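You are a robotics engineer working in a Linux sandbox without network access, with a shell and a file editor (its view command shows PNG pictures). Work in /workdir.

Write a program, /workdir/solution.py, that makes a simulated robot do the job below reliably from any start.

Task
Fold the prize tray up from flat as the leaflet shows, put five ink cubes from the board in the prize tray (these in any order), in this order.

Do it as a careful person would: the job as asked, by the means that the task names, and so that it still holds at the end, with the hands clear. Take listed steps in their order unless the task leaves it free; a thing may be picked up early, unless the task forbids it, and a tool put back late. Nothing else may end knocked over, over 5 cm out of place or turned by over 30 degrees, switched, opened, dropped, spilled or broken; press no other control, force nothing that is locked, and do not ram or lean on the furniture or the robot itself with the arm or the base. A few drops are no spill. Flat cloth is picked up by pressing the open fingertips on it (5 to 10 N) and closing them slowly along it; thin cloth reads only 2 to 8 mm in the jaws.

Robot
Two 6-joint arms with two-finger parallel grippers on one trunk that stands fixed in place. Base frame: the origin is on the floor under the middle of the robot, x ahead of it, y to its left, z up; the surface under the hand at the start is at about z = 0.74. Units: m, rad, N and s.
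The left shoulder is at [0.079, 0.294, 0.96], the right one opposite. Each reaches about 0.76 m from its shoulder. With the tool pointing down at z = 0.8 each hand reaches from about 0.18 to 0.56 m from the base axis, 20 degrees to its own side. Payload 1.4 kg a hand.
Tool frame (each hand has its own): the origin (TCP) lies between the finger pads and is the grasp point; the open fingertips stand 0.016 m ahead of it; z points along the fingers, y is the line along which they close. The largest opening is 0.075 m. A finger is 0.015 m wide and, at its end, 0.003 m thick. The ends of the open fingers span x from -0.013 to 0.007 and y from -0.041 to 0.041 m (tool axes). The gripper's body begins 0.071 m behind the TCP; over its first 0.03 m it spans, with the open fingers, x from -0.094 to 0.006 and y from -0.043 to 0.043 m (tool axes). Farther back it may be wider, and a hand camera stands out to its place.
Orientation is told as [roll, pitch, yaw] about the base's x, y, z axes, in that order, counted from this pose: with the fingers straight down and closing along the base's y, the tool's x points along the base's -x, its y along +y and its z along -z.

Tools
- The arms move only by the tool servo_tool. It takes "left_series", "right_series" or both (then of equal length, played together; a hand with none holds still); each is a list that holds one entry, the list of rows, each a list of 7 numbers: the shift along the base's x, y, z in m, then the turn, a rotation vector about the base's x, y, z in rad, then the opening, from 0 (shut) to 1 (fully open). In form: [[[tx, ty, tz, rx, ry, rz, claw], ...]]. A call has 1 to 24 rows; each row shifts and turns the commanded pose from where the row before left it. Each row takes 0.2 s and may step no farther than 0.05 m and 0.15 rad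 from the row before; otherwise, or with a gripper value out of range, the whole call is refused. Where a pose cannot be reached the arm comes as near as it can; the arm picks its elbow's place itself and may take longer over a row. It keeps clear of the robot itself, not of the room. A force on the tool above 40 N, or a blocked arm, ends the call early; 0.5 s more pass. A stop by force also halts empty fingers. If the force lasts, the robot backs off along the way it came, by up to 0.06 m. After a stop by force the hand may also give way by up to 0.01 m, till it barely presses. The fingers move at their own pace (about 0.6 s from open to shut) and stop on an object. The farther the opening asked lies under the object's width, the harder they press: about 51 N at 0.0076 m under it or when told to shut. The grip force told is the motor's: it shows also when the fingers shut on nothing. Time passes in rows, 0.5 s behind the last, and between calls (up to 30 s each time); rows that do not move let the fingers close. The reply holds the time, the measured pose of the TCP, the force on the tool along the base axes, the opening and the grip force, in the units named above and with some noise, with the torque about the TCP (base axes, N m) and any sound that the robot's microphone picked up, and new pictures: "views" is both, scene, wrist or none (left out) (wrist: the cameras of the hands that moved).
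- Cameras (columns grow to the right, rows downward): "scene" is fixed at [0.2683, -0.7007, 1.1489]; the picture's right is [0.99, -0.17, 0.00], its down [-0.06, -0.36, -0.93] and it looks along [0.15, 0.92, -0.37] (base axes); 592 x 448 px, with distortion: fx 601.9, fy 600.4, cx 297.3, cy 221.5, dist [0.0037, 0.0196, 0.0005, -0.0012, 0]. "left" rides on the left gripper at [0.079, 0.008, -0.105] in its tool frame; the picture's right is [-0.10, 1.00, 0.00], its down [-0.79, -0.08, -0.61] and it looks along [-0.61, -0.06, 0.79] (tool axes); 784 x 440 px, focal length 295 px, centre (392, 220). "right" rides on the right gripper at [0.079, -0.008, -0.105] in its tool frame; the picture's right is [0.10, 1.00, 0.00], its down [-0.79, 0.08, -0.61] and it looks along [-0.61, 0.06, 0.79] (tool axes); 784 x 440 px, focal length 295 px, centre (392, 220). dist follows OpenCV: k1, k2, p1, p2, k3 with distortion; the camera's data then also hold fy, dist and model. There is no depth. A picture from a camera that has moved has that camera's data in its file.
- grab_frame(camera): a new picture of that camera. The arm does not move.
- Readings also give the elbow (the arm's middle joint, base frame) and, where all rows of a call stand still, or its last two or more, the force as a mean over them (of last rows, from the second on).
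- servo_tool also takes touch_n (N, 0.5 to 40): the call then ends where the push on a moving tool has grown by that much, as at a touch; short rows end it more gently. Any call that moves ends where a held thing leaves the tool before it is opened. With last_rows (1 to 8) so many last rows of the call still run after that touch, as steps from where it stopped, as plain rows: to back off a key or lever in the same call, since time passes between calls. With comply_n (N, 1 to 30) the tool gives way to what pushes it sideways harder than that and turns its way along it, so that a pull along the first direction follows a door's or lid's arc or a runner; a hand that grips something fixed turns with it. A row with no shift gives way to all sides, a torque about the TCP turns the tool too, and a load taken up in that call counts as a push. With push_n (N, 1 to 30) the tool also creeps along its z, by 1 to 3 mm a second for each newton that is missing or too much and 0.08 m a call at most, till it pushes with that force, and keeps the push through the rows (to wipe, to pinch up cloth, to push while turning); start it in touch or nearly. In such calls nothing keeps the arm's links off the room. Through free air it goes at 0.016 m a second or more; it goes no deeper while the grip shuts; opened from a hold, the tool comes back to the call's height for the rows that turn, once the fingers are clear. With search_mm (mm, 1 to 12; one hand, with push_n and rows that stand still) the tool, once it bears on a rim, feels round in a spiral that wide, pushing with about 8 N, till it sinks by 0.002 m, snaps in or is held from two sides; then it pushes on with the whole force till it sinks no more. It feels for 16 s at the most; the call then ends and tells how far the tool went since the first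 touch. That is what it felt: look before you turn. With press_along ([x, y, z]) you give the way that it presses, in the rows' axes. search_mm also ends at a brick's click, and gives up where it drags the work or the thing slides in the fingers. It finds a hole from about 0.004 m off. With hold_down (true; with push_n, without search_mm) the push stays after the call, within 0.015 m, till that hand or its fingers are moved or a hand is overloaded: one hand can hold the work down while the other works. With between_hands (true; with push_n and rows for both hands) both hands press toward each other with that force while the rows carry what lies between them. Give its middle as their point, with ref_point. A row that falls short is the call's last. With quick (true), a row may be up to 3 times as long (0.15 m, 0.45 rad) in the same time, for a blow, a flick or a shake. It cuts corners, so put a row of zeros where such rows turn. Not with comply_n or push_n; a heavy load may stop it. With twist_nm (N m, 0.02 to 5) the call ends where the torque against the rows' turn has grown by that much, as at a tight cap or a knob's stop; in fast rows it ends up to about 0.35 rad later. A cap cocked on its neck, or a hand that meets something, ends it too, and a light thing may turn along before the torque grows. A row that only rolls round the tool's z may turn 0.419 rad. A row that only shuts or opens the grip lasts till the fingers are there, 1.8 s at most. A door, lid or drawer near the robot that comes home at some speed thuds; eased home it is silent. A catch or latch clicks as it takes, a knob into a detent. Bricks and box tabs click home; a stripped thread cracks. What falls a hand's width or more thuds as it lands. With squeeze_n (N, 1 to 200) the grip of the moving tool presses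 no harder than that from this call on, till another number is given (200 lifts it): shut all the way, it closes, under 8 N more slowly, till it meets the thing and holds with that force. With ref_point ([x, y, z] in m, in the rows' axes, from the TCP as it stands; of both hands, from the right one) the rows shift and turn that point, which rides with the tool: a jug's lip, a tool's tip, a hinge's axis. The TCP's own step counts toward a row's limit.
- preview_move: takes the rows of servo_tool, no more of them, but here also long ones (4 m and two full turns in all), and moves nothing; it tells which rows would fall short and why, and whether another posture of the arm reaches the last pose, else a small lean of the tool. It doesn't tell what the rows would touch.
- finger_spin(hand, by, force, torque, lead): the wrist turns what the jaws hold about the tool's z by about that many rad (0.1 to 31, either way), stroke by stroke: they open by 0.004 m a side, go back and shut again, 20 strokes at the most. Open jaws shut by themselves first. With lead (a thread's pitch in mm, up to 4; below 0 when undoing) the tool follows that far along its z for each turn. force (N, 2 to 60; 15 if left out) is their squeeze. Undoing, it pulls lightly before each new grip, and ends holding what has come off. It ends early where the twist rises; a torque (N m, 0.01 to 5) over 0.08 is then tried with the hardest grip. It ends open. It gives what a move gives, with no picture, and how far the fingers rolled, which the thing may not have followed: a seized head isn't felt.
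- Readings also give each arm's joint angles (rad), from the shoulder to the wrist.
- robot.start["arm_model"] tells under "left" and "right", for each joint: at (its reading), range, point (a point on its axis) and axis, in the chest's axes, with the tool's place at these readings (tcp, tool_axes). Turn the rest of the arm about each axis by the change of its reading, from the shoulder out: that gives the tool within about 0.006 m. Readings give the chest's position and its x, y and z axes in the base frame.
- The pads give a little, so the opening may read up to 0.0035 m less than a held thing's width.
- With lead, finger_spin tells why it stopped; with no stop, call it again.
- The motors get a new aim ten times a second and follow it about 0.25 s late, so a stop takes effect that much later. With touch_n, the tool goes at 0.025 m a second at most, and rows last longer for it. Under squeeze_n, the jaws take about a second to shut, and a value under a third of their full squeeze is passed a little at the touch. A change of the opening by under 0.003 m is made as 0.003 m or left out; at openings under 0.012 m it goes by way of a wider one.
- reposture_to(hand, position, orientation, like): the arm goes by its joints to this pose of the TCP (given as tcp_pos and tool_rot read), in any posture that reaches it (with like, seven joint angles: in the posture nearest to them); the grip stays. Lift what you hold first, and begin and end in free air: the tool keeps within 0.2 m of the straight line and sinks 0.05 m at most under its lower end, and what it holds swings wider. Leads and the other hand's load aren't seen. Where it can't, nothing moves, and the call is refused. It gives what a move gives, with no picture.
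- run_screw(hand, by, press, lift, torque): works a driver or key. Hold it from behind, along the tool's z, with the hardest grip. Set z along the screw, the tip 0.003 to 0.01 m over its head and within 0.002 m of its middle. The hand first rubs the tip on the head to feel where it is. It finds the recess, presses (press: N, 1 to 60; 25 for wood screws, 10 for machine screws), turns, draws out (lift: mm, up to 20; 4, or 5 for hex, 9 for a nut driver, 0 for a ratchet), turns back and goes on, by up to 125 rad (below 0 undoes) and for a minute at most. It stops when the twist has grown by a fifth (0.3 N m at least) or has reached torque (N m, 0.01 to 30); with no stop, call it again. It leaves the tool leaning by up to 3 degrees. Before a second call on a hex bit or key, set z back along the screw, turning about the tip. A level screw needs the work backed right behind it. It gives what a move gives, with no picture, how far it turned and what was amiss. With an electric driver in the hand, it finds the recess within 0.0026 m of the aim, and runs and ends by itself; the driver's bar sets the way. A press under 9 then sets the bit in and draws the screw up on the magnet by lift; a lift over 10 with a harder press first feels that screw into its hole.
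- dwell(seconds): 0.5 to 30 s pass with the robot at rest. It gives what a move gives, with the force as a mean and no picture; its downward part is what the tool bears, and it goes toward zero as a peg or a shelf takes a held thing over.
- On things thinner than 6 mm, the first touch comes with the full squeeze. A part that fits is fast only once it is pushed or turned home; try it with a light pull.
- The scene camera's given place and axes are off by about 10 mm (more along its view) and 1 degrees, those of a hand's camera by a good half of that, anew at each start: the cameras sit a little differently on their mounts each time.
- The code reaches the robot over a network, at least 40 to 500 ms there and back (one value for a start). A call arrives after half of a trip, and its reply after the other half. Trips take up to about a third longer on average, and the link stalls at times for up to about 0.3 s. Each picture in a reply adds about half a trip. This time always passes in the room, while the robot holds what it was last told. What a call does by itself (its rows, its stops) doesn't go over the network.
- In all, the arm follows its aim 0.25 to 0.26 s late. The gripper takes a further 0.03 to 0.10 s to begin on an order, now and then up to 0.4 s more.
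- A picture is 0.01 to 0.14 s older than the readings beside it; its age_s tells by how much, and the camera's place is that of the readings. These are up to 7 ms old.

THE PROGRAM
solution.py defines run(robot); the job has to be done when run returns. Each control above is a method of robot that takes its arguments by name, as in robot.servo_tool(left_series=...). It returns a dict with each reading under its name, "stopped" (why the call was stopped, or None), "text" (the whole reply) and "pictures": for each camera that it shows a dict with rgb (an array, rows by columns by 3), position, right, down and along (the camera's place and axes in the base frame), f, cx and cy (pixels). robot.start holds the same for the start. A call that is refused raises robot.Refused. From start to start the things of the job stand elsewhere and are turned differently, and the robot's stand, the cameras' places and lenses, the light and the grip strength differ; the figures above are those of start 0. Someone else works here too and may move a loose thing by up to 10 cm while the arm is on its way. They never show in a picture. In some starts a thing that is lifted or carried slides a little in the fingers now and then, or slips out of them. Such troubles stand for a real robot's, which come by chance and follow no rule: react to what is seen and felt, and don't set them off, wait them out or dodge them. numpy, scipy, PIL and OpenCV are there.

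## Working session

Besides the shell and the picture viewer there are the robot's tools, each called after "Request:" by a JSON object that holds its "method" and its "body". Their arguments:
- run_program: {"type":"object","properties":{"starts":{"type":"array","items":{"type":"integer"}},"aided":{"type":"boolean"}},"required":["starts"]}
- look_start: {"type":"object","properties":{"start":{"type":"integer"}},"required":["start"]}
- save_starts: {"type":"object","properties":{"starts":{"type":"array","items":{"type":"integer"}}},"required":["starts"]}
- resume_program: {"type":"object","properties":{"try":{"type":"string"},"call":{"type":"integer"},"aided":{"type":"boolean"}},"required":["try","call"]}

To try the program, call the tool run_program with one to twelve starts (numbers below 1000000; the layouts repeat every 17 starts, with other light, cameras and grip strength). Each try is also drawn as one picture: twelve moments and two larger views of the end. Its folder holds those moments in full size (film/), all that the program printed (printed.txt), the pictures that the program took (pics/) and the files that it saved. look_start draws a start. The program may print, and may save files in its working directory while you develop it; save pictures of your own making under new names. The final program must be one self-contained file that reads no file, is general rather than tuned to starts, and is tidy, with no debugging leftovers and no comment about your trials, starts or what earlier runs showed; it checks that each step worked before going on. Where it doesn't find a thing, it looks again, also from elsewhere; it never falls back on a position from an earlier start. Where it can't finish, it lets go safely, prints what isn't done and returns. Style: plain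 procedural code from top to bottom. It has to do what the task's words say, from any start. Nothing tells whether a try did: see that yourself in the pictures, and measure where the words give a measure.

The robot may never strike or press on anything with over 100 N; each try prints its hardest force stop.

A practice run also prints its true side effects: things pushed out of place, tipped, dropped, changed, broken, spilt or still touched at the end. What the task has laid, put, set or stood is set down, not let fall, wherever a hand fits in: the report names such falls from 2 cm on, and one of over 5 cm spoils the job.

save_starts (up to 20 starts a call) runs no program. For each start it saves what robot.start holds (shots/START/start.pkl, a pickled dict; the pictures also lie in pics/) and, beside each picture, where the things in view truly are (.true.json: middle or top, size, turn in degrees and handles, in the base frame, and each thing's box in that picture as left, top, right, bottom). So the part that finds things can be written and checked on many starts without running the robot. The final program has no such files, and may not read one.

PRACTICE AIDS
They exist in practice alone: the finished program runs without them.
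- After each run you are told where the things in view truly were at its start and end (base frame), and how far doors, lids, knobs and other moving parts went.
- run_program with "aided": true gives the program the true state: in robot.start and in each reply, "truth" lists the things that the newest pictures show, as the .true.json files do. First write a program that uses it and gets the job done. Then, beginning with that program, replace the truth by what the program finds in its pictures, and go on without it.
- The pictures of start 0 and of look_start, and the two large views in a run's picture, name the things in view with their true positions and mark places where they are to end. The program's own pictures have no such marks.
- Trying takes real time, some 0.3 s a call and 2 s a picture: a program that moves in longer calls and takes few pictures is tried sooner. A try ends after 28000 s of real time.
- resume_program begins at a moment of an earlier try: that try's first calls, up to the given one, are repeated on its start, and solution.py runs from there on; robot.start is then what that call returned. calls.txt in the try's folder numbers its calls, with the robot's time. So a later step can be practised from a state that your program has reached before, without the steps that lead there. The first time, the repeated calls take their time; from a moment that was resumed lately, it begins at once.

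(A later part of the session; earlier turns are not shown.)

View /workdir/v/leaf13.png

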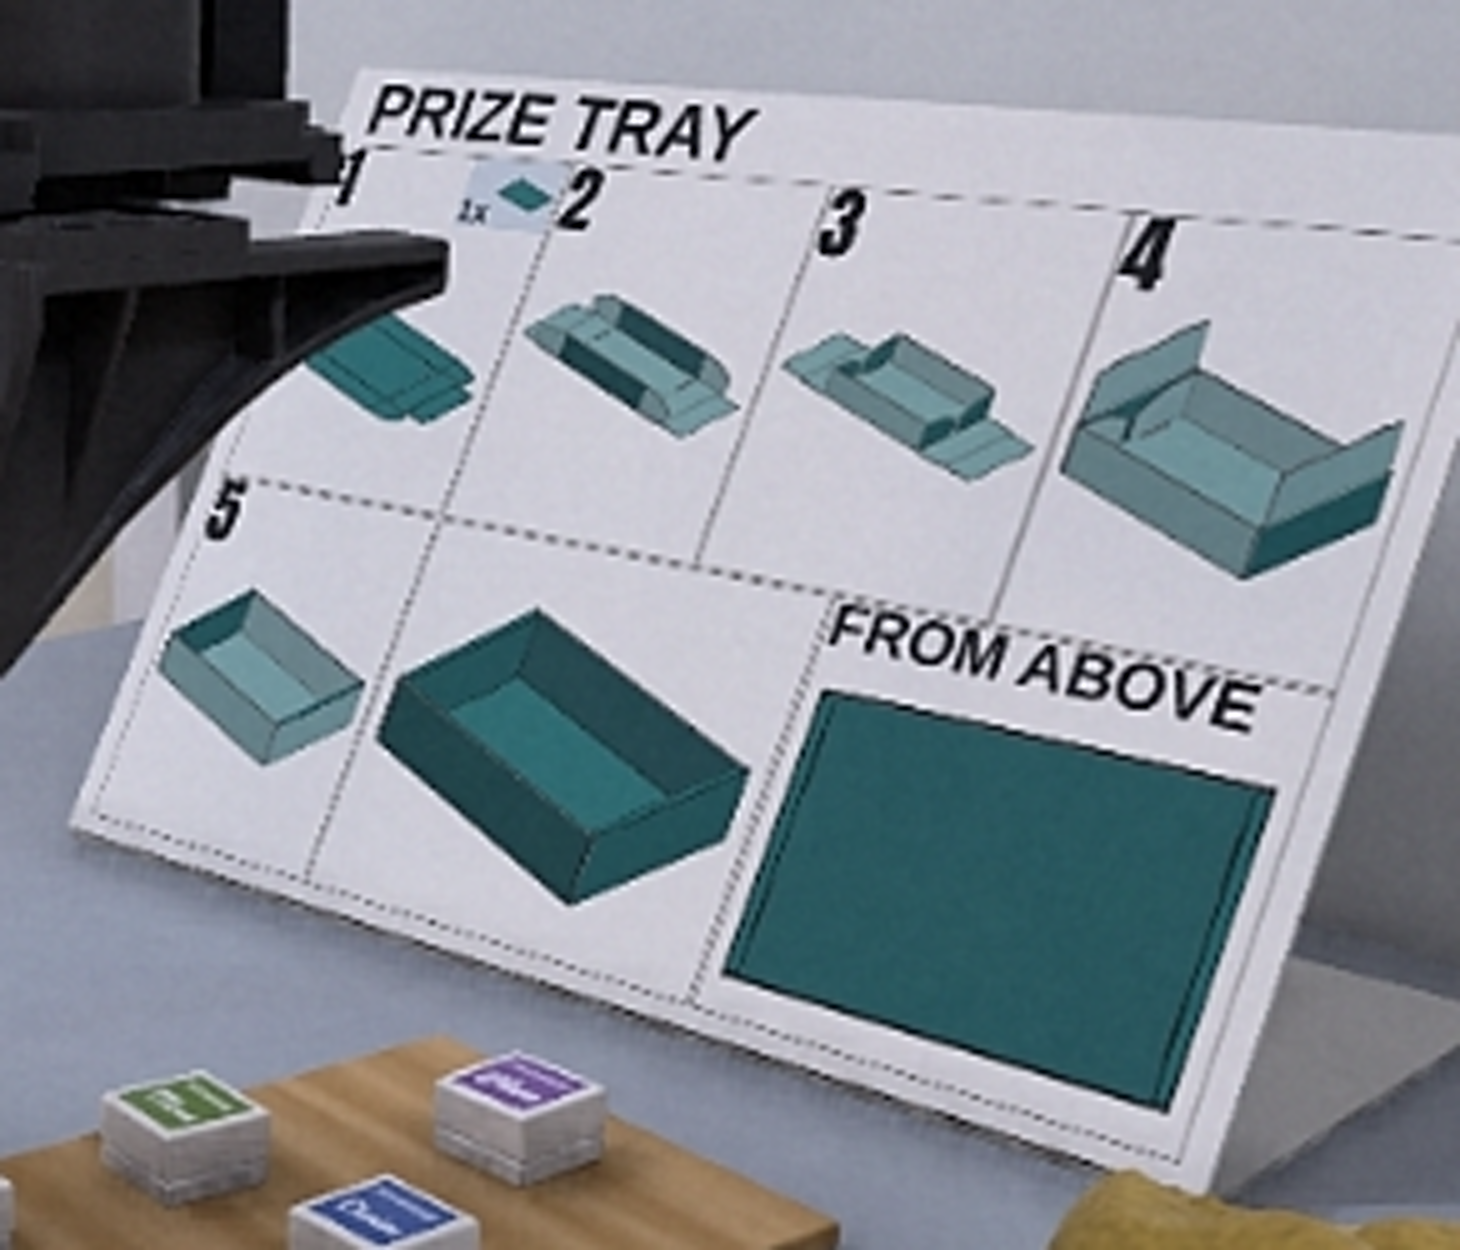

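View /workdir/v/lefts.png

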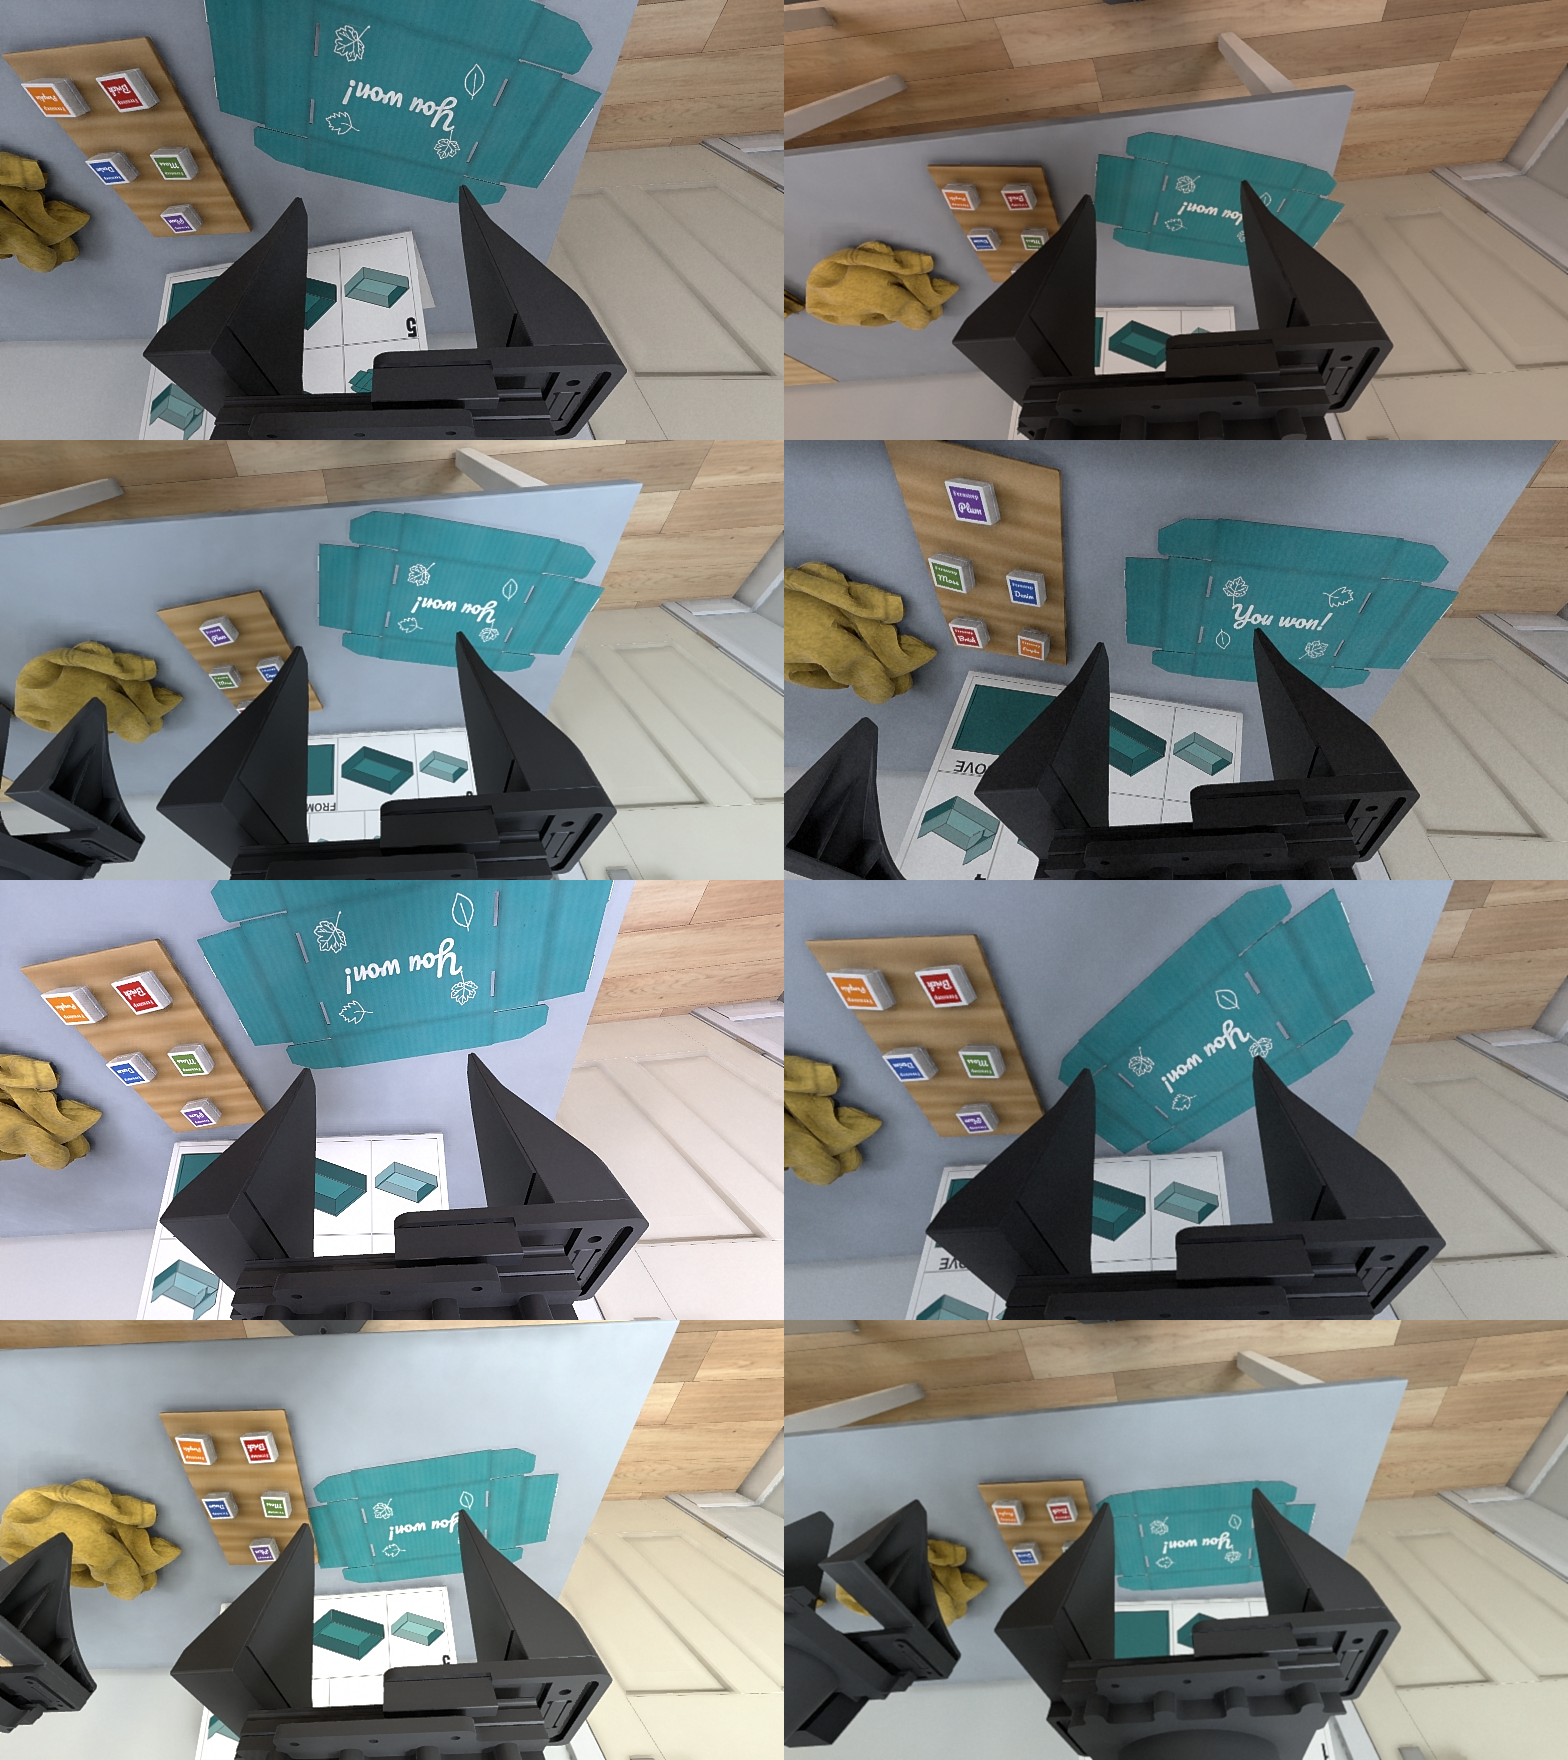

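```bash
cd /workdir; python3 - <<'E'
import json,glob,pickle
for i in range(17):
    T={}
    for c in ['scene','left','right']:
        for t in json.load(open(f'/workdir/shots/{i}/pics/000_{c}.true.json'))['things']:
            if t['name']=='ink cube': T['cube'+str(t['centre'])]=t
            else: T[t['name']]=t
    s=pickle.load(open(f'shots/{i}/start.pkl','rb'))
    t=T['prize tray']; b=T.get('board',{'centre':0,'yaw':0})
    print(i,t['centre'],t['yaw'],t['size'],'board',b['centre'],b['yaw'], [ (v['centre'][:2],v['yaw']) for k,v in T.items() if k.startswith('cube')])
    print('     ',s['left_tcp_pos'],s['right_tcp_pos'],s['left_tool_rot'],s['chest position'],s['arm_model']['left']['point'][0], s['pictures']['left']['f'],s['pictures']['left']['rgb'].shape, 'dist' in s['pictures']['left'])
    if i in(3,): 
        for k,v in T.items():
            if 'prize' in k: print('    ',{a:b for a,b in v.items() if a!='box'})
    others=[k for k in T if 'prize' not in k and 'cube' not in k and k!='board']
    if others: print('   others',others)
E
```

```text
0 [0.366, 0.193, 0.741] -110.0 [0.191, 0.127, 0.002] board [0.405, -0.11, 0.745] -90.0 [([0.405, -0.149], -88.0), ([0.405, -0.071], -94.0), ([0.325, -0.071], -87.0), ([0.325, -0.149], -95.0), ([0.485, -0.11], -86.0)]
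      [0.3467, 0.1879, 0.9524] [0.3073, -0.1275, 0.9526] [-0.004, 0.0, 0.0] [-0.0, 0.0, 0.9599] [0.06, 0.3, -0.0409] 295.4 (440, 784, 3) False
1 [0.468, 0.128, 0.741] -110.0 [0.191, 0.127, 0.002] board 0 0 [([0.38, -0.225], -102.0), ([0.469, -0.158], -101.0), ([0.39, -0.147], -94.0), ([0.544, -0.207], -93.0), ([0.459, -0.235], -95.0)]
      [0.2621, 0.0727, 0.996] [0.2346, -0.4921, 1.0058] [-0.009, 0.002, -0.004] [0.0, 0.0001, 0.9601] [0.06, 0.3, -0.0409] 295.4 (440, 784, 3) False
2 [0.391, 0.155, 0.741] -103.0 [0.191, 0.127, 0.002] board [0.471, -0.162, 0.745] 97.0 [([0.546, -0.113], 92.0), ([0.466, -0.123], 99.0), ([0.392, -0.172], 101.0), ([0.476, -0.201], 93.0), ([0.556, -0.19], 100.0)]
      [0.266, 0.0666, 0.9994] [0.3361, -0.2053, 0.9525] [0.002, -0.007, -0.004] [0.0002, 0.0002, 0.9599] [0.06, 0.3, -0.0409] 295.4 (440, 784, 3) False
   others ['leaf-stamped t-shirt']
3 [0.371, 0.154, 0.741] 85.0 [0.191, 0.127, 0.002] board [0.316, -0.175, 0.745] 78.0 [([0.402, -0.154], 73.0), ([0.308, -0.213], 74.0), ([0.324, -0.137], 80.0), ([0.238, -0.158], 82.0), ([0.386, -0.23], 81.0)]
      [0.2675, 0.0493, 0.9535] [0.3351, -0.2085, 0.9538] [-0.011, 0.003, -0.003] [0.0001, -0.0001, 0.9599] [0.06, 0.3, -0.0409] 295.4 (440, 784, 3) False
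     {'name': 'prize tray', 'centre': [0.371, 0.154, 0.741], 'size': [0.191, 0.127, 0.002], 'yaw': 85.0, 'tilt': 0, 'foot_top_z': [0.74, 0.742]}
     {'name': 'prize tray inside', 'top': [0.367, 0.154, 0.742], 'size': [0.152, 0.101], 'yaw': 85.0}
     {'name': 'prize tray left back ear', 'centre': [0.276, 0.041, 0.741], 'handles': [[0.278, 0.017, 0.741]], 'moves': 'turns', 'axis': [-1.0, 0.09, 0.0], 'pivot': [0.277, 0.069, 0.741], 'now': 0.0, 'shut_open': [90.0, 0.0]}
     {'name': 'prize tray left outer wall', 'centre': [0.36, 0.036, 0.741], 'moves': 'turns', 'axis': [-1.0, 0.09, 0.0], 'pivot': [0.362, 0.059, 0.741], 'now': 0.0, 'shut_open': [90.0, 0.0]}
     {'name': 'prize tray left wall top', 'centre': [0.358, 0.012, 0.741], 'moves': 'turns', 'axis': [-1.0, 0.09, 0.0], 'pivot': [0.358, 0.015, 0.741], 'now': 0.0, 'shut_open': [90.0, 0.0]}
     {'name': 'prize tray left inner wall', 'centre': [0.356, -0.012, 0.741], 'handles': [[0.354, -0.025, 0.741]], 'moves': 'turns', 'axis': [-1.0, 0.09, 0.0], 'pivot': [0.358, 0.01, 0.741], 'now': 0.0, 'shut_open': [90.0, 0.0]}
     {'name': 'prize tray back wall', 'centre': [0.286, 0.162, 0.741], 'moves': 'turns', 'axis': [0.09, 1.0, 0.0], 'pivot': [0.308, 0.16, 0.741], 'now': 0.0, 'shut_open': [90.0, 0.0]}
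     {'name': 'prize tray left front ear', 'centre': [0.443, 0.026, 0.741], 'handles': [[0.437, 0.002, 0.741]], 'moves': 'turns', 'axis': [-1.0, 0.09, 0.0], 'pivot': [0.448, 0.053, 0.741], 'now': 0.0, 'shut_open': [90.0, 0.0]}
     {'name': 'prize tray front wall', 'centre': [0.456, 0.146, 0.741], 'moves': 'turns', 'axis': [-0.09, -1.0, 0.0], 'pivot': [0.434, 0.148, 0.741], 'now': 0.0, 'shut_open': [90.0, 0.0]}
   others ['leaf-stamped t-shirt']
4 [0.336, 0.088, 0.741] -87.0 [0.191, 0.127, 0.002] board [0.406, -0.204, 0.745] -87.0 [([0.404, -0.165], -91.0), ([0.486, -0.2], -83.0), ([0.324, -0.169], -84.0), ([0.328, -0.247], -92.0), ([0.408, -0.243], -85.0)]
      [0.3247, 0.0842, 0.9534] [0.3747, -0.2722, 0.9538] [0.005, -0.009, -0.002] [0.0, 0.0001, 0.9601] [0.06, 0.3, -0.0409] 295.4 (440, 784, 3) False
5 [0.428, 0.117, 0.741] -55.0 [0.191, 0.127, 0.002] board [0.397, -0.164, 0.745] -93.0 [([0.399, -0.125], -97.0), ([0.319, -0.121], -90.0), ([0.315, -0.198], -98.0), ([0.395, -0.202], -91.0), ([0.477, -0.168], -89.0)]
      [0.326, 0.078, 0.9531] [0.3734, -0.2734, 0.9525] [-0.002, -0.009, -0.003] [0.0001, 0.0001, 0.9601] [0.06, 0.3, -0.0409] 295.4 (440, 784, 3) False
   others ['leaf-stamped t-shirt']
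6 [0.453, 0.238, 0.741] -83.0 [0.191, 0.127, 0.002] board [0.394, -0.013, 0.745] -91.0 [([0.393, -0.052], -89.0), ([0.474, -0.014], -87.0), ([0.313, -0.05], -96.0), ([0.394, 0.026], -95.0), ([0.314, 0.028], -88.0)]
      [0.2797, 0.1826, 1.0111] [0.3186, -0.1012, 0.9527] [0.0, -0.001, -0.004] [-0.0001, -0.0002, 0.9601] [0.06, 0.3, -0.0409] 295.4 (440, 784, 3) False
   others ['leaf-stamped t-shirt']
7 [0.531, 0.178, 0.741] -90.0 [0.191, 0.127, 0.002] board [0.512, -0.061, 0.745] -93.0 [([0.51, -0.1], -91.0), ([0.514, -0.023], -97.0), ([0.43, -0.097], -98.0), ([0.434, -0.019], -90.0), ([0.592, -0.065], -89.0)]
      [0.2993, 0.1495, 1.0154] [0.3228, -0.0868, 0.9525] [0.002, -0.009, -0.004] [-0.0002, 0.0001, 0.96] [0.06, 0.3, -0.0409] 295.4 (440, 784, 3) False
   others ['leaf-stamped t-shirt']
8 [0.364, 0.239, 0.741] 111.0 [0.191, 0.127, 0.002] board 0 0 [([0.378, -0.171], -103.0), ([0.465, -0.155], -101.0), ([0.301, -0.15], -110.0), ([0.399, -0.096], -109.0), ([0.321, -0.075], -102.0)]
      [0.3061, 0.1302, 0.9534] [0.3328, -0.5157, 0.9545] [-0.005, 0.0, -0.005] [0.0, -0.0001, 0.9599] [0.06, 0.3, -0.0409] 295.4 (440, 784, 3) False
   others ['folded yellow t-shirt', 'leaf-stamped t-shirt']
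9 [0.386, 0.108, 0.741] -119.0 [0.191, 0.127, 0.002] board [0.385, -0.12, 0.745] 98.0 [([0.306, -0.131], 102.0), ([0.38, -0.082], 100.0), ([0.39, -0.159], 94.0), ([0.47, -0.148], 101.0), ([0.459, -0.071], 93.0)]
      [0.2676, 0.0629, 0.9794] [0.3542, -0.1736, 0.9532] [-0.002, -0.01, 0.0] [0.0001, -0.0, 0.96] [0.06, 0.3, -0.0409] 295.4 (440, 784, 3) False
   others ['leaf-stamped t-shirt']
10 [0.492, 0.271, 0.741] -63.0 [0.191, 0.127, 0.002] board [0.524, -0.062, 0.745] -90.0 [([0.444, -0.101], -95.0), ([0.523, -0.023], -94.0), ([0.524, -0.101], -88.0), ([0.604, -0.061], -86.0), ([0.443, -0.023], -87.0)]
      [0.3322, 0.2153, 0.952] [0.3237, -0.0791, 0.953] [0.004, -0.007, 0.0] [-0.0, 0.0001, 0.96] [0.06, 0.3, -0.0409] 295.4 (440, 784, 3) False
11 [0.392, 0.31, 0.741] 60.0 [0.191, 0.127, 0.002] board 0 0 [([0.38, 0.046], -103.0), ([0.368, -0.031], -97.0), ([0.289, -0.018], -104.0), ([0.453, -0.005], -95.0), ([0.301, 0.059], -96.0)]
      [0.3317, 0.2742, 0.9535] [0.3026, -0.3908, 0.9511] [-0.005, -0.003, 0.0] [-0.0, 0.0001, 0.9602] [0.06, 0.3, -0.0409] 295.4 (440, 784, 3) False
   others ['folded yellow t-shirt', 'leaf-stamped t-shirt']
12 [0.402, 0.265, 0.741] -87.0 [0.191, 0.127, 0.002] board 0 0 [([0.511, -0.068], -93.0), ([0.436, -0.02], -101.0), ([0.347, -0.089], -102.0), ([0.427, -0.098], -95.0), ([0.356, -0.011], -94.0)]
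      [0.3415, 0.2016, 0.9529] [0.3568, -0.4782, 0.9524] [0.002, -0.014, -0.004] [-0.0001, 0.0, 0.96] [0.06, 0.3, -0.0409] 295.4 (440, 784, 3) False
   others ['folded yellow t-shirt']
13 [0.433, 0.167, 0.741] -86.0 [0.191, 0.127, 0.002] board [0.497, -0.163, 0.745] -96.0 [([0.501, -0.124], -100.0), ([0.576, -0.171], -92.0), ([0.421, -0.116], -93.0), ([0.413, -0.194], -101.0), ([0.492, -0.202], -94.0)]
      [0.2529, 0.1, 1.0178] [0.34, -0.1998, 0.9527] [-0.01, 0.002, -0.003] [-0.0001, 0.0, 0.9601] [0.06, 0.3, -0.0409] 295.4 (440, 784, 3) False
   others ['leaf-stamped t-shirt']
14 [0.51, 0.075, 0.741] -82.0 [0.191, 0.127, 0.002] board 0 0 [([0.506, -0.315], 86.0), ([0.586, -0.315], 93.0), ([0.506, -0.237], 92.0), ([0.586, -0.237], 85.0), ([0.426, -0.276], 94.0)]
      [0.2744, 0.0155, 0.9529] [0.2577, -0.5903, 0.954] [-0.002, -0.011, -0.004] [-0.0, -0.0, 0.9602] [0.06, 0.3, -0.0409] 295.4 (440, 784, 3) False
   others ['folded yellow t-shirt']
15 [0.394, 0.043, 0.741] -112.0 [0.191, 0.127, 0.002] board [0.428, -0.244, 0.745] 104.0 [([0.418, -0.206], 106.0), ([0.35, -0.263], 108.0), ([0.495, -0.186], 99.0), ([0.515, -0.261], 107.0), ([0.437, -0.281], 100.0)]
      [0.2719, 0.0281, 0.9532] [0.3416, -0.3482, 0.9531] [-0.004, -0.007, -0.006] [0.0001, 0.0, 0.9601] [0.06, 0.3, -0.0409] 295.4 (440, 784, 3) False
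   others ['leaf-stamped t-shirt']
16 [0.427, 0.168, 0.741] -28.0 [0.191, 0.127, 0.002] board [0.424, -0.159, 0.745] -99.0 [([0.418, -0.197], -97.0), ([0.43, -0.12], -103.0), ([0.503, -0.171], -95.0), ([0.339, -0.185], -104.0), ([0.351, -0.108], -96.0)]
      [0.3076, 0.1274, 0.9535] [0.2929, -0.1602, 0.9821] [-0.009, -0.002, -0.005] [-0.0001, 0.0001, 0.96] [0.06, 0.3, -0.0409] 295.4 (440, 784, 3) False
```

```bash
cd /workdir; cat > lib0.py <<'E'
import pickle, time
import numpy as np, cv2
from scipy.spatial.transform import Rotation as Rot
R0 = np.diag([-1.0, 1.0, -1.0])
LOG = []
def rot_of(r, h):
    return Rot.from_euler('xyz', r[h + '_tool_rot']).as_matrix() @ R0
def pos_of(r, h):
    return np.array(r[h + '_tcp_pos'], float)
def rec(r, tag=''):
    d = {k: v for k, v in r.items() if k not in ('arm_model',)}
    d['tag'] = tag
    LOG.append(d)
    return r
def dump():
    pickle.dump(LOG, open('log.pkl', 'wb'))
E
cat lib0.py > solution.py; cat >> solution.py <<'E'
def run(robot):
    r = rec(robot.start)
    print([m for m in dir(robot) if not m.startswith('_')])
    print(r.get('truth'))
    def go(h, rows, **k):
        r = rec(robot.servo_tool(**{h + '_series': [rows]}, **k))
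        print(h, np.sum(rows, 0).round(3), '->', r[h + '_tcp_pos'], r[h + '_tool_rot'], r[h + '_wrist_force'], r['time'], r['stopped'])
        return r
    r = go('left', [[0.03, 0.01, -0.005, 0, 0.1, 0, 1]] * 5, views='both')
    print(r['text'])
    r = go('left', [[0, 0, 0, 0, 0, 0, 1]] * 3)
    r = go('left', [[0, 0, -0.02, 0, 0, 0, 1]] * 5, views='both')
    r = go('left', [[0, 0, 0, 0, 0, 0, 0]] * 5, views='both')
    for i in range(4):
        r = go('left', [[0.002, 0, 0, 0, 0, 0, 0]])
    for i in range(4):
        r = go('left', [[-0.002, 0, 0, 0, 0, 0, 0]])
    for i in range(4):
        r = go('left', [[0, 0, 0.002, 0, 0, 0, 0]])
    for i in range(4):
        r = go('left', [[0, 0, -0.002, 0, 0, 0, 0]])
    for i in range(4):
        r = go('left', [[0, 0.002, 0, 0, 0, 0, 0]])
    r = go('left', [[0, 0, 0, 0, -0.1, 0, 0]] * 5, views='both')
    r = go('left', [[-0.015, 0, -0.01, 0, 0, 0, 0]] * 5, views='both')
    r = go('left', [[0, 0, -0.004, 0, 0, 0, 0]] * 24, views='both', touch_n=4)
    print(r['text'])
    r = go('left', [[0, 0, 0, 0, 0, 0, 0]] * 3, views='both')
    p = robot.preview_move(left_series=[[[0.3, 0, 0.1, 0, 0, 0, 0]]])
    print(p)
    dump()
E
```

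```text
(no output)
```

Request:
{"method": "run_program", "body": {"starts": [13], "aided": true}}

```text
start 13: the program ran to its end; ended at 36 s after 29 calls; force stops 0; side effects: none; picture: runs/002_start13/film.png
truly, at the start (base frame, m): prize tray middle [0.433, 0.167, 0.741], turned -86.0 degrees; ink cube middle [0.501, -0.124, 0.76], turned -100.0 degrees; prize tray inside top [0.437, 0.167, 0.742], turned -86.0 degrees; ink cube middle [0.576, -0.171, 0.76], turned -92.0 degrees; ink cube middle [0.421, -0.116, 0.76], turned -93.0 degrees; ink cube middle [0.413, -0.194, 0.76], turned -101.0 degrees; ink cube middle [0.492, -0.202, 0.76], turned -94.0 degrees; board middle [0.497, -0.163, 0.745], turned -96.0 degrees; prize tray front wall middle [0.348, 0.161, 0.741], turned to 0.0 degrees (shut 90.0, open 0.0); prize tray right front ear middle [0.357, 0.04, 0.741], turned to 0.0 degrees (shut 90.0, open 0.0); prize tray right inner wall middle [0.444, 0.001, 0.741], turned to 0.0 degrees (shut 90.0, open 0.0); prize tray right wall top middle [0.442, 0.025, 0.741], turned to 0.0 degrees (shut 90.0, open 0.0); prize tray right outer wall middle [0.441, 0.049, 0.741], turned to 0.0 degrees (shut 90.0, open 0.0); leaf-stamped t-shirt middle [0.548, -0.406, 0.77], its own corners (two of the hem, then the upper outer ends) [[0.567, -0.358, 0.742], [0.562, -0.423, 0.741], [0.565, -0.49, 0.741], [0.509, -0.344, 0.741]], the middle of its top edge [0.537, -0.459, 0.767], 21% lying open; prize tray left front ear middle [0.341, 0.282, 0.741], turned to 0.0 degrees (shut 90.0, open 0.0); prize tray right back ear middle [0.525, 0.051, 0.741], turned to 0.0 degrees (shut 90.0, open 0.0)
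truly, at the end (base frame, m): prize tray middle [0.433, 0.167, 0.741], turned -86.0 degrees; ink cube middle [0.501, -0.124, 0.76], turned -100.0 degrees; prize tray inside top [0.437, 0.167, 0.742], turned -86.0 degrees; ink cube middle [0.576, -0.171, 0.76], turned -92.0 degrees; ink cube middle [0.421, -0.116, 0.76], turned -93.0 degrees; ink cube middle [0.413, -0.194, 0.76], turned -101.0 degrees; ink cube middle [0.492, -0.202, 0.76], turned -94.0 degrees; prize tray front wall middle [0.348, 0.161, 0.741], turned to 0.0 degrees (shut 90.0, open 0.0); prize tray right front ear middle [0.357, 0.04, 0.741], turned to 0.0 degrees (shut 90.0, open 0.0); prize tray left front ear middle [0.341, 0.282, 0.741], turned to 0.0 degrees (shut 90.0, open 0.0); prize tray right outer wall middle [0.441, 0.049, 0.741], turned to 0.0 degrees (shut 90.0, open 0.0); board middle [0.497, -0.163, 0.745], turned -96.0 degrees; prize tray right wall top middle [0.442, 0.025, 0.741], turned to 0.0 degrees (shut 90.0, open 0.0); prize tray right inner wall middle [0.444, 0.001, 0.741], turned to 0.0 degrees (shut 90.0, open 0.0); prize tray left outer wall middle [0.426, 0.284, 0.741], turned to 0.0 degrees (shut 90.0, open 0.0); prize tray left wall top middle [0.424, 0.309, 0.741], turned to 0.0 degrees (shut 90.0, open 0.0)
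truly, parts that move: prize tray front wall turns from 90 (shut) to 0 (open) degrees: 0 at the start, 0 to 0 on the way, 0 at the end; prize tray right front ear turns from 90 (shut) to 0 (open) degrees: 0 at the start, 0 to 0 on the way, 0 at the end; prize tray right inner wall turns from 90 (shut) to 0 (open) degrees: 0 at the start, 0 to 0 on the way, 0 at the end; prize tray right wall top turns from 90 (shut) to 0 (open) degrees: 0 at the start, 0 to 0 on the way, 0 at the end; prize tray right outer wall turns from 90 (shut) to 0 (open) degrees: 0 at the start, 0 to 0 on the way, 0 at the end; prize tray left front ear turns from 90 (shut) to 0 (open) degrees: 0 at the start, 0 to 0 on the way, 0 at the end; prize tray right back ear turns from 90 (shut) to 0 (open) degrees: 0 at the start, 0 to 0 on the way, 0 at the end; prize tray left outer wall turns from 90 (shut) to 0 (open) degrees: 0 at the start, 0 to 0 on the way, 0 at the end
0.76], 'size': [0.032, 0.032, 0.02], 'yaw': -100.0, 'tilt': 0, 'foot_top_z': [0.75, 0.77]}, {'name': 'prize tray inside', 'top': [0.437, 0.167, 0.742], 'size': [0.152, 0.101], 'yaw': -86.0}, {'name': 'ink cube', 'centre': [0.576, -0.171, 0.76], 'size': [0.032, 0.032, 0.02], 'yaw': -92.0, 'tilt': 0, 'foot_top_z': [0.75, 0.77]}, {'name': 'ink cube', 'centre': [0.421, -0.116, 0.76], 'size': [0.032, 0.032, 0.02], 'yaw': -93.0, 'tilt': 0, 'foot_top_z': [0.75, 0.77]}, {'name': 'ink cube', 'centre': [0.413, -0.194, 0.76], 'size': [0.032, 0.032, 0.02], 'yaw': -101.0, 'tilt': 0, 'foot_top_z': [0.75, 0.77]}, {'name': 'ink cube', 'centre': [0.492, -0.202, 0.76], 'size': [0.032, 0.032, 0.02], 'yaw': -94.0, 'tilt': 0, 'foot_top_z': [0.75, 0.77]}, {'name': 'prize tray front wall', 'centre': [0.348, 0.161, 0.741], 'moves': 'turns', 'axis': [-0.06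, 1.0, 0.0], 'pivot': [0.37, 0.163, 0.741], 'now': 0.0, 'shut_open': [90.0, 0.0]}, {'name': 'prize tray right front ear', 'centre': [0.357, 0.04, 0.741], 'handles': [[0.363, 0.017, 0.741]], 'moves': 'turns', 'axis': [-1.0, -0.06, 0.0], 'pivot': [0.353, 0.068, 0.741], 'now': 0.0, 'shut_open': [90.0, 0.0]}, {'name': 'prize tray left front ear', 'centre': [0.341, 0.282, 0.741], 'handles': [[0.344, 0.306, 0.741]], 'moves': 'turns', 'axis': [1.0, 0.06, 0.0], 'pivot': [0.341, 0.254, 0.741], 'now': 0.0, 'shut_open': [90.0, 0.0]}, {'name': 'prize tray right outer wall', 'centre': [0.441, 0.049, 0.741], 'moves': 'turns', 'axis': [-1.0, -0.06, 0.0], 'pivot': [0.439, 0.071, 0.741], 'now': 0.0, 'shut_open': [90.0, 0.0]}, {'name': 'board', 'centre': [0.497, -0.163, 0.745], 'size': [0.15, 0.24, 0.01], 'yaw': -96.0, 'tilt': 0, 'foot_top_z': [0.74, 0.75]}, {'name': 'prize tray right wall top', 'centre': [0.442, 0.025, 0.741], 'moves': 'turns', 'axis': [-1.0, -0.06, 0.0], 'pivot': [0.442, 0.027, 0.741], 'now': 0.0, 'shut_open': [90.0, 0.0]}, {'name': 'prize tray right inner wall', 'centre': [0.444, 0.001, 0.741], 'handles': [[0.445, -0.013, 0.741]], 'moves': 'turns', 'axis': [-1.0, -0.06, 0.0], 'pivot': [0.442, 0.022, 0.741], 'now': 0.0, 'shut_open': [90.0, 0.0]}, {'name': 'prize tray left outer wall', 'centre': [0.426, 0.284, 0.741], 'moves': 'turns', 'axis': [1.0, 0.06, 0.0], 'pivot': [0.427, 0.262, 0.741], 'now': 0.0, 'shut_open': [90.0, 0.0]}, {'name': 'prize tray left wall top', 'centre': [0.424, 0.309, 0.741], 'moves': 'turns', 'axis': [1.0, 0.06, 0.0], 'pivot': [0.424, 0.306, 0.741], 'now': 0.0, 'shut_open': [90.0, 0.0]}], 'pictures': {}}
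```

```bash
cd /workdir; ls runs/002_start13 runs/002_start13/pics runs/002_start13/film; cut -c1-260 runs/002_start13/printed.txt | grep -v "_elbow\|chest\|^right_"; head -5 runs/002_start13/calls.txt | cut -c1-200
```

```text
runs/002_start13:
calls.txt
film
film.png
log.pkl
pics
printed.txt
solution.py

runs/002_start13/film:
00_0s.png
01_1s.png
02_4s.png
03_7s.png
04_13s.png
05_18s.png
06_24s.png
07_28s.png
08_30s.png
09_34s.png
10_36s.png
11_36s.png

runs/002_start13/pics:
000_left.json
000_left.png
000_right.json
000_right.png
000_scene.json
000_scene.png
001_left.json
001_left.png
001_scene.json
001_scene.png
003_left.json
003_left.png
003_scene.json
003_scene.png
004_left.json
004_left.png
004_scene.json
004_scene.png
028_left.json
028_left.png
028_scene.json
028_scene.png
029_left.json
029_left.png
029_scene.json
029_scene.png
030_left.json
030_left.png
030_scene.json
030_scene.png
031_left.json
031_left.png
031_scene.json
031_scene.png
['Refused', 'start']
[{'name': 'prize tray', 'centre': [0.433, 0.167, 0.741], 'size': [0.191, 0.127, 0.002], 'yaw': -86.0, 'tilt': 0, 'foot_top_z': [0.74, 0.742]}, {'name': 'ink cube', 'centre': [0.501, -0.124, 0.76], 'size': [0.032, 0.032, 0.02], 'yaw': -100.0, 'tilt': 0, 'foot_t
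left [ 0.15   0.05  -0.025  0.     0.5    0.     5.   ] -> [0.2771, 0.1094, 1.0125] [-0.007, 0.077, 0.0] [-4.7, 2.6, -3.4] 0.9 None
time: 0.9
left_tcp_pos: [0.2771, 0.1094, 1.0125]
left_tool_rot: [-0.007, 0.077, 0.0]
left_wrist_force: [-4.7, 2.6, -3.4]
left_torque: [0.05, -0.06, 0.05]
left_width: 0.075
left_grip_force: 0.0
left_joint angles: [0.606, 0.257, 0.0, 1.421, 1.524, 1.522, 0.604]
left hand out of reach, approached as far as the arm can: row 1 (row 1: joint 4 at its end (1 is at the shoulder); short by 0.004 m and 0.017 rad)
left joints allow a turn about the tool's z of: [2.793, -1.396]
left [0 0 0 0 0 0 3] -> [0.2776, 0.1095, 1.0125] [-0.007, 0.075, 0.0] [-4.2, 2.9, -3.3] 2.5 None
left [ 0.   0.  -0.1  0.   0.   0.   5. ] -> [0.2804, 0.108, 0.9169] [-0.01, 0.07, -0.002] [1.1, -1.1, 1.8] 4.2 None
left [0 0 0 0 0 0 0] -> [0.2797, 0.1085, 0.9157] [-0.009, 0.073, -0.002] [-0.4, 1.2, 1.4] 6.6 None
left [0.002 0.    0.    0.    0.    0.    0.   ] -> [0.2801, 0.1091, 0.9144] [-0.007, 0.077, -0.002] [-1.3, 0.7, -0.7] 7.8 None
left [0.002 0.    0.    0.    0.    0.    0.   ] -> [0.2808, 0.1106, 0.9125] [-0.003, 0.082, 0.0] [-3.4, 2.4, -0.9] 8.8 None
left [0.002 0.    0.    0.    0.    0.    0.   ] -> [0.2825, 0.1102, 0.9124] [-0.003, 0.082, 0.0] [-3.7, 1.1, -1.7] 9.7 None
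left [0.002 0.    0.    0.    0.    0.    0.   ] -> [0.2847, 0.1095, 0.9127] [-0.006, 0.079, 0.0] [-3.3, 1.7, -1.8] 10.7 None
left [-0.002  0.     0.     0.     0.     0.     0.   ] -> [0.2849, 0.1094, 0.9127] [-0.007, 0.079, 0.0] [1.0, 0.2, 0.8] 11.6 None
left [-0.002  0.     0.     0.     0.     0.     0.   ] -> [0.2843, 0.109, 0.9126] [-0.007, 0.079, -0.002] [2.1, -0.6, 1.0] 12.6 None
left [-0.002  0.     0.     0.     0.     0.     0.   ] -> [0.2817, 0.1095, 0.9113] [-0.002, 0.086, -0.005] [-0.3, 1.3, -0.6] 13.5 None
left [-0.002  0.     0.     0.     0.     0.     0.   ] -> [0.2812, 0.1101, 0.9106] [-0.002, 0.088, -0.005] [4.3, -1.9, 1.1] 14.4 None
left [0.    0.    0.002 0.    0.    0.    0.   ] -> [0.281, 0.1101, 0.911] [-0.002, 0.088, -0.005] [2.7, -0.9, -0.9] 15.4 None
left [0.    0.    0.002 0.    0.    0.    0.   ] -> [0.2803, 0.1103, 0.9119] [0.0, 0.088, -0.005] [1.3, -0.2, -1.0] 16.3 None
left [0.    0.    0.002 0.    0.    0.    0.   ] -> [0.2788, 0.111, 0.9126] [0.002, 0.093, -0.005] [1.4, 0.9, -1.2] 17.3 None
left [0.    0.    0.002 0.    0.    0.    0.   ] -> [0.2782, 0.1118, 0.9141] [0.004, 0.094, -0.005] [-0.3, 1.1, -2.1] 18.2 None
left [ 0.     0.    -0.002  0.     0.     0.     0.   ] -> [0.2786, 0.1116, 0.9139] [0.004, 0.093, -0.005] [-0.8, 1.2, -1.2] 19.2 None
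left [ 0.     0.    -0.002  0.     0.     0.     0.   ] -> [0.2787, 0.1114, 0.9139] [0.002, 0.093, -0.005] [1.8, -0.6, -1.0] 20.1 None
left [ 0.     0.    -0.002  0.     0.     0.     0.   ] -> [0.2798, 0.1107, 0.9136] [-0.002, 0.087, -0.005] [5.1, -1.6, 1.4] 21.1 None
left [ 0.     0.    -0.002  0.     0.     0.     0.   ] -> [0.2804, 0.1099, 0.9132] [-0.004, 0.084, -0.005] [1.0, -1.3, 1.5] 22.0 None
left [0.    0.002 0.    0.    0.    0.    0.   ] -> [0.2792, 0.1111, 0.9119] [-0.002, 0.087, -0.004] [3.4, -1.7, 0.9] 22.9 None
left [0.    0.002 0.    0.    0.    0.    0.   ] -> [0.2793, 0.1125, 0.9113] [0.0, 0.089, -0.004] [2.3, -1.6, -0.5] 23.9 None
left [0.    0.002 0.    0.    0.    0.    0.   ] -> [0.2796, 0.1134, 0.9111] [0.0, 0.089, -0.004] [2.9, -2.6, -0.2] 24.9 None
left [0.    0.002 0.    0.    0.    0.    0.   ] -> [0.2797, 0.1166, 0.9113] [0.0, 0.091, -0.003] [3.2, -2.5, 0.9] 25.8 None
left [ 0.   0.   0.   0.  -0.5  0.   0. ] -> [0.2782, 0.1167, 0.9119] [-0.009, -0.402, -0.009] [3.5, -3.4, 0.9] 27.8 None
left [-0.075  0.    -0.05   0.     0.     0.     0.   ] -> [0.2047, 0.117, 0.8625] [-0.009, -0.403, -0.005] [2.8, -3.7, 1.4] 29.8 None
left [ 0.     0.    -0.096  0.     0.     0.     0.   ] -> [0.2043, 0.1139, 0.8014] [-0.023, -0.412, 0.0] [0.5, 0.8, 2.7] 34.2 None
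time: 34.2
left_tcp_pos: [0.2043, 0.1139, 0.8014]
left_tool_rot: [-0.023, -0.412, 0.0]
left_wrist_force: [0.5, 0.8, 2.7]
left_torque: [-0.01, 0.05, -0.01]
left_width: 0.0
left_grip_force: 46.0
left_joint angles: [0.997, 0.01, 0.0, 2.601, 0.278, 1.901, 0.949]
left hand out of reach, approached as far as the arm can: row 17 (row 17: the arm would meet the robot's body; short by 0.004 m and 0.0 rad)
left joints allow a turn about the tool's z of: [0.175, -0.175]
left [0 0 0 0 0 0 0] -> [0.2043, 0.114, 0.8013] [-0.023, -0.412, 0.0] [1.0, 0.3, 1.4] 35.8 None
{'stopped': None, 'text': 'every row is in reach', 'every row is in reach': '', 'truth': [{'name': 'prize tray', 'centre': [0.433, 0.167, 0.741], 'size': [0.191, 0.127, 0.002], 'yaw': -86.0, 'tilt': 0, 'foot_top_z': [0.74, 0.742]}, {'name': 'ink cube', 'centre
1 0.9 s servo_tool
2 2.5 s servo_tool
3 4.2 s servo_tool
4 6.6 s servo_tool
5 7.8 s servo_tool
```

View /workdir/runs/002_start13/film.png

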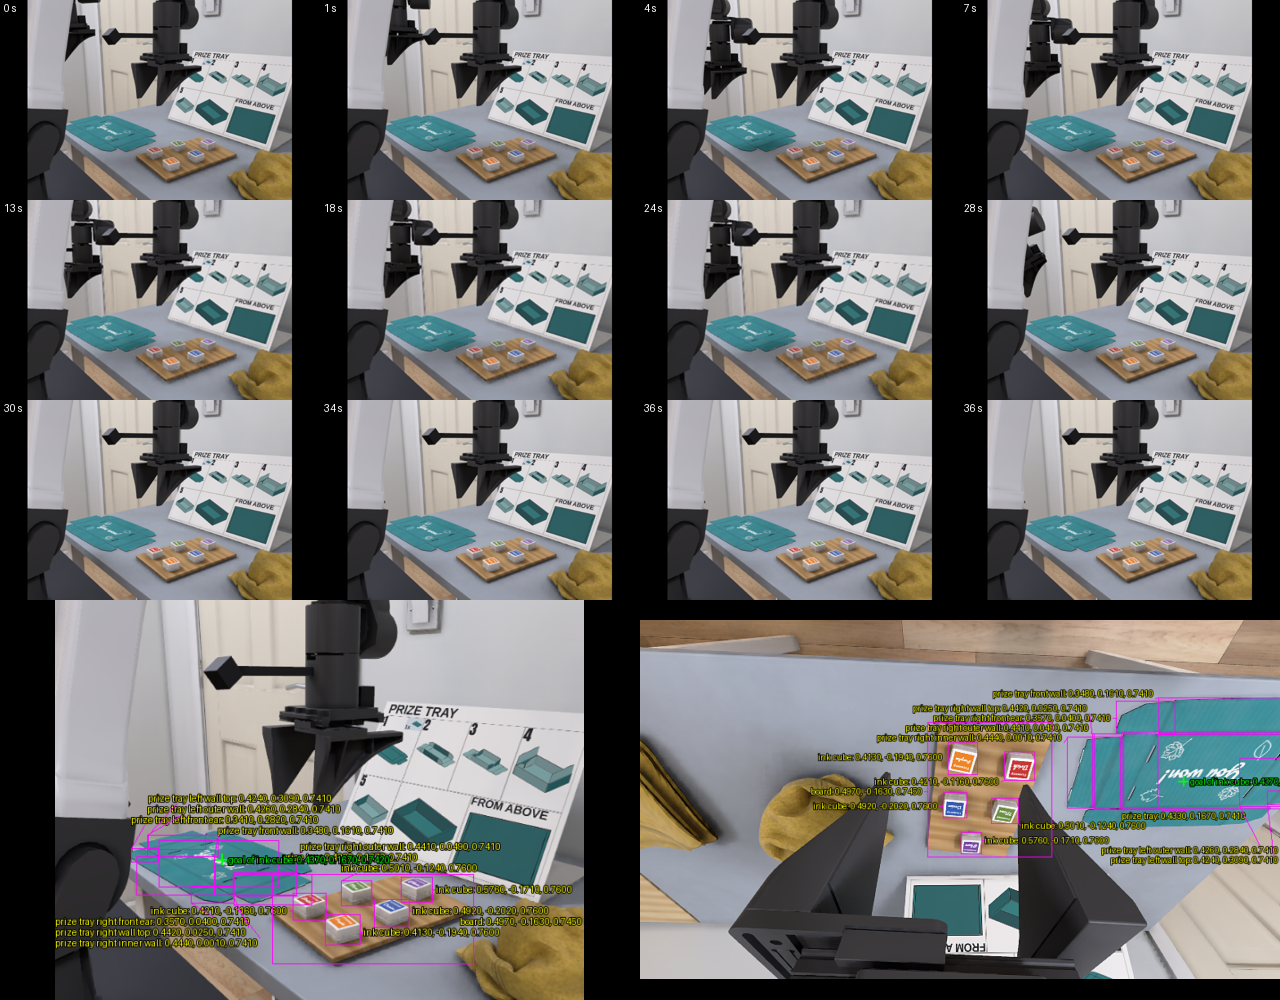

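```bash
cd /workdir; python3 - <<'E'
import json,numpy as np, collections
A=collections.defaultdict(list)
for i in range(17):
    T={}
    for c in ['scene','left','right']:
        for t in json.load(open(f'/workdir/shots/{i}/pics/000_{c}.true.json'))['things']: T[t['name']]=t
    t=T['prize tray']; c=np.array(t['centre'][:2]); a=np.radians(t['yaw'])
    R=np.array([[np.cos(a),np.sin(a)],[-np.sin(a),np.cos(a)]])
    for k,v in T.items():
        if 'pivot' in v:
            kk=k.replace('left ','').replace('right ','').replace('front ','').replace('back ','')
            A[kk+' c'].append(abs(R@(np.array(v['centre'][:2])-c)))
            A[kk+' p'].append(abs(R@(np.array(v['pivot'][:2])-c)))
            if 'handles' in v: A[kk+' h'].append(abs(R@(np.array(v['handles'][0][:2])-c)))
for k,v in A.items(): print(k,len(v),(np.mean(v,0)*1000).round(2))
E
python3 - <<'E'
import pickle,cv2,numpy as np
L=pickle.load(open('/workdir/runs/002_start13/log.pkl','rb'))
ims=[l['pictures']['left']['rgb'][...,::-1] for l in L if 'left' in l['pictures']]
cv2.imwrite('/workdir/v/a.png',np.vstack([np.hstack(ims[2:4]),np.hstack(ims[4:6])]))
im=pickle.load(open('/workdir/shots/3/start.pkl','rb'))['pictures']['left']['rgb'][...,::-1]
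cv2.imwrite('/workdir/v/b.png',cv2.resize(im[60:270,325:690],None,fx=4,fy=4,interpolation=cv2.INTER_CUBIC))
E
```

```text
prize tray wall c 26 [ 0.48 85.59]
prize tray wall p 26 [ 0.51 63.32]
prize tray outer wall c 25 [118.03   0.52]
prize tray outer wall p 25 [95.82  0.44]
prize tray ear c 40 [121.12  84.22]
prize tray ear p 40 [93.39 86.11]
prize tray ear h 40 [144.98  80.1 ]
prize tray wall top c 18 [142.36   0.49]
prize tray wall top p 18 [139.93   0.47]
prize tray inner wall c 15 [166.29   0.39]
prize tray inner wall p 15 [144.66   0.45]
prize tray inner wall h 15 [180.06   0.73]
```

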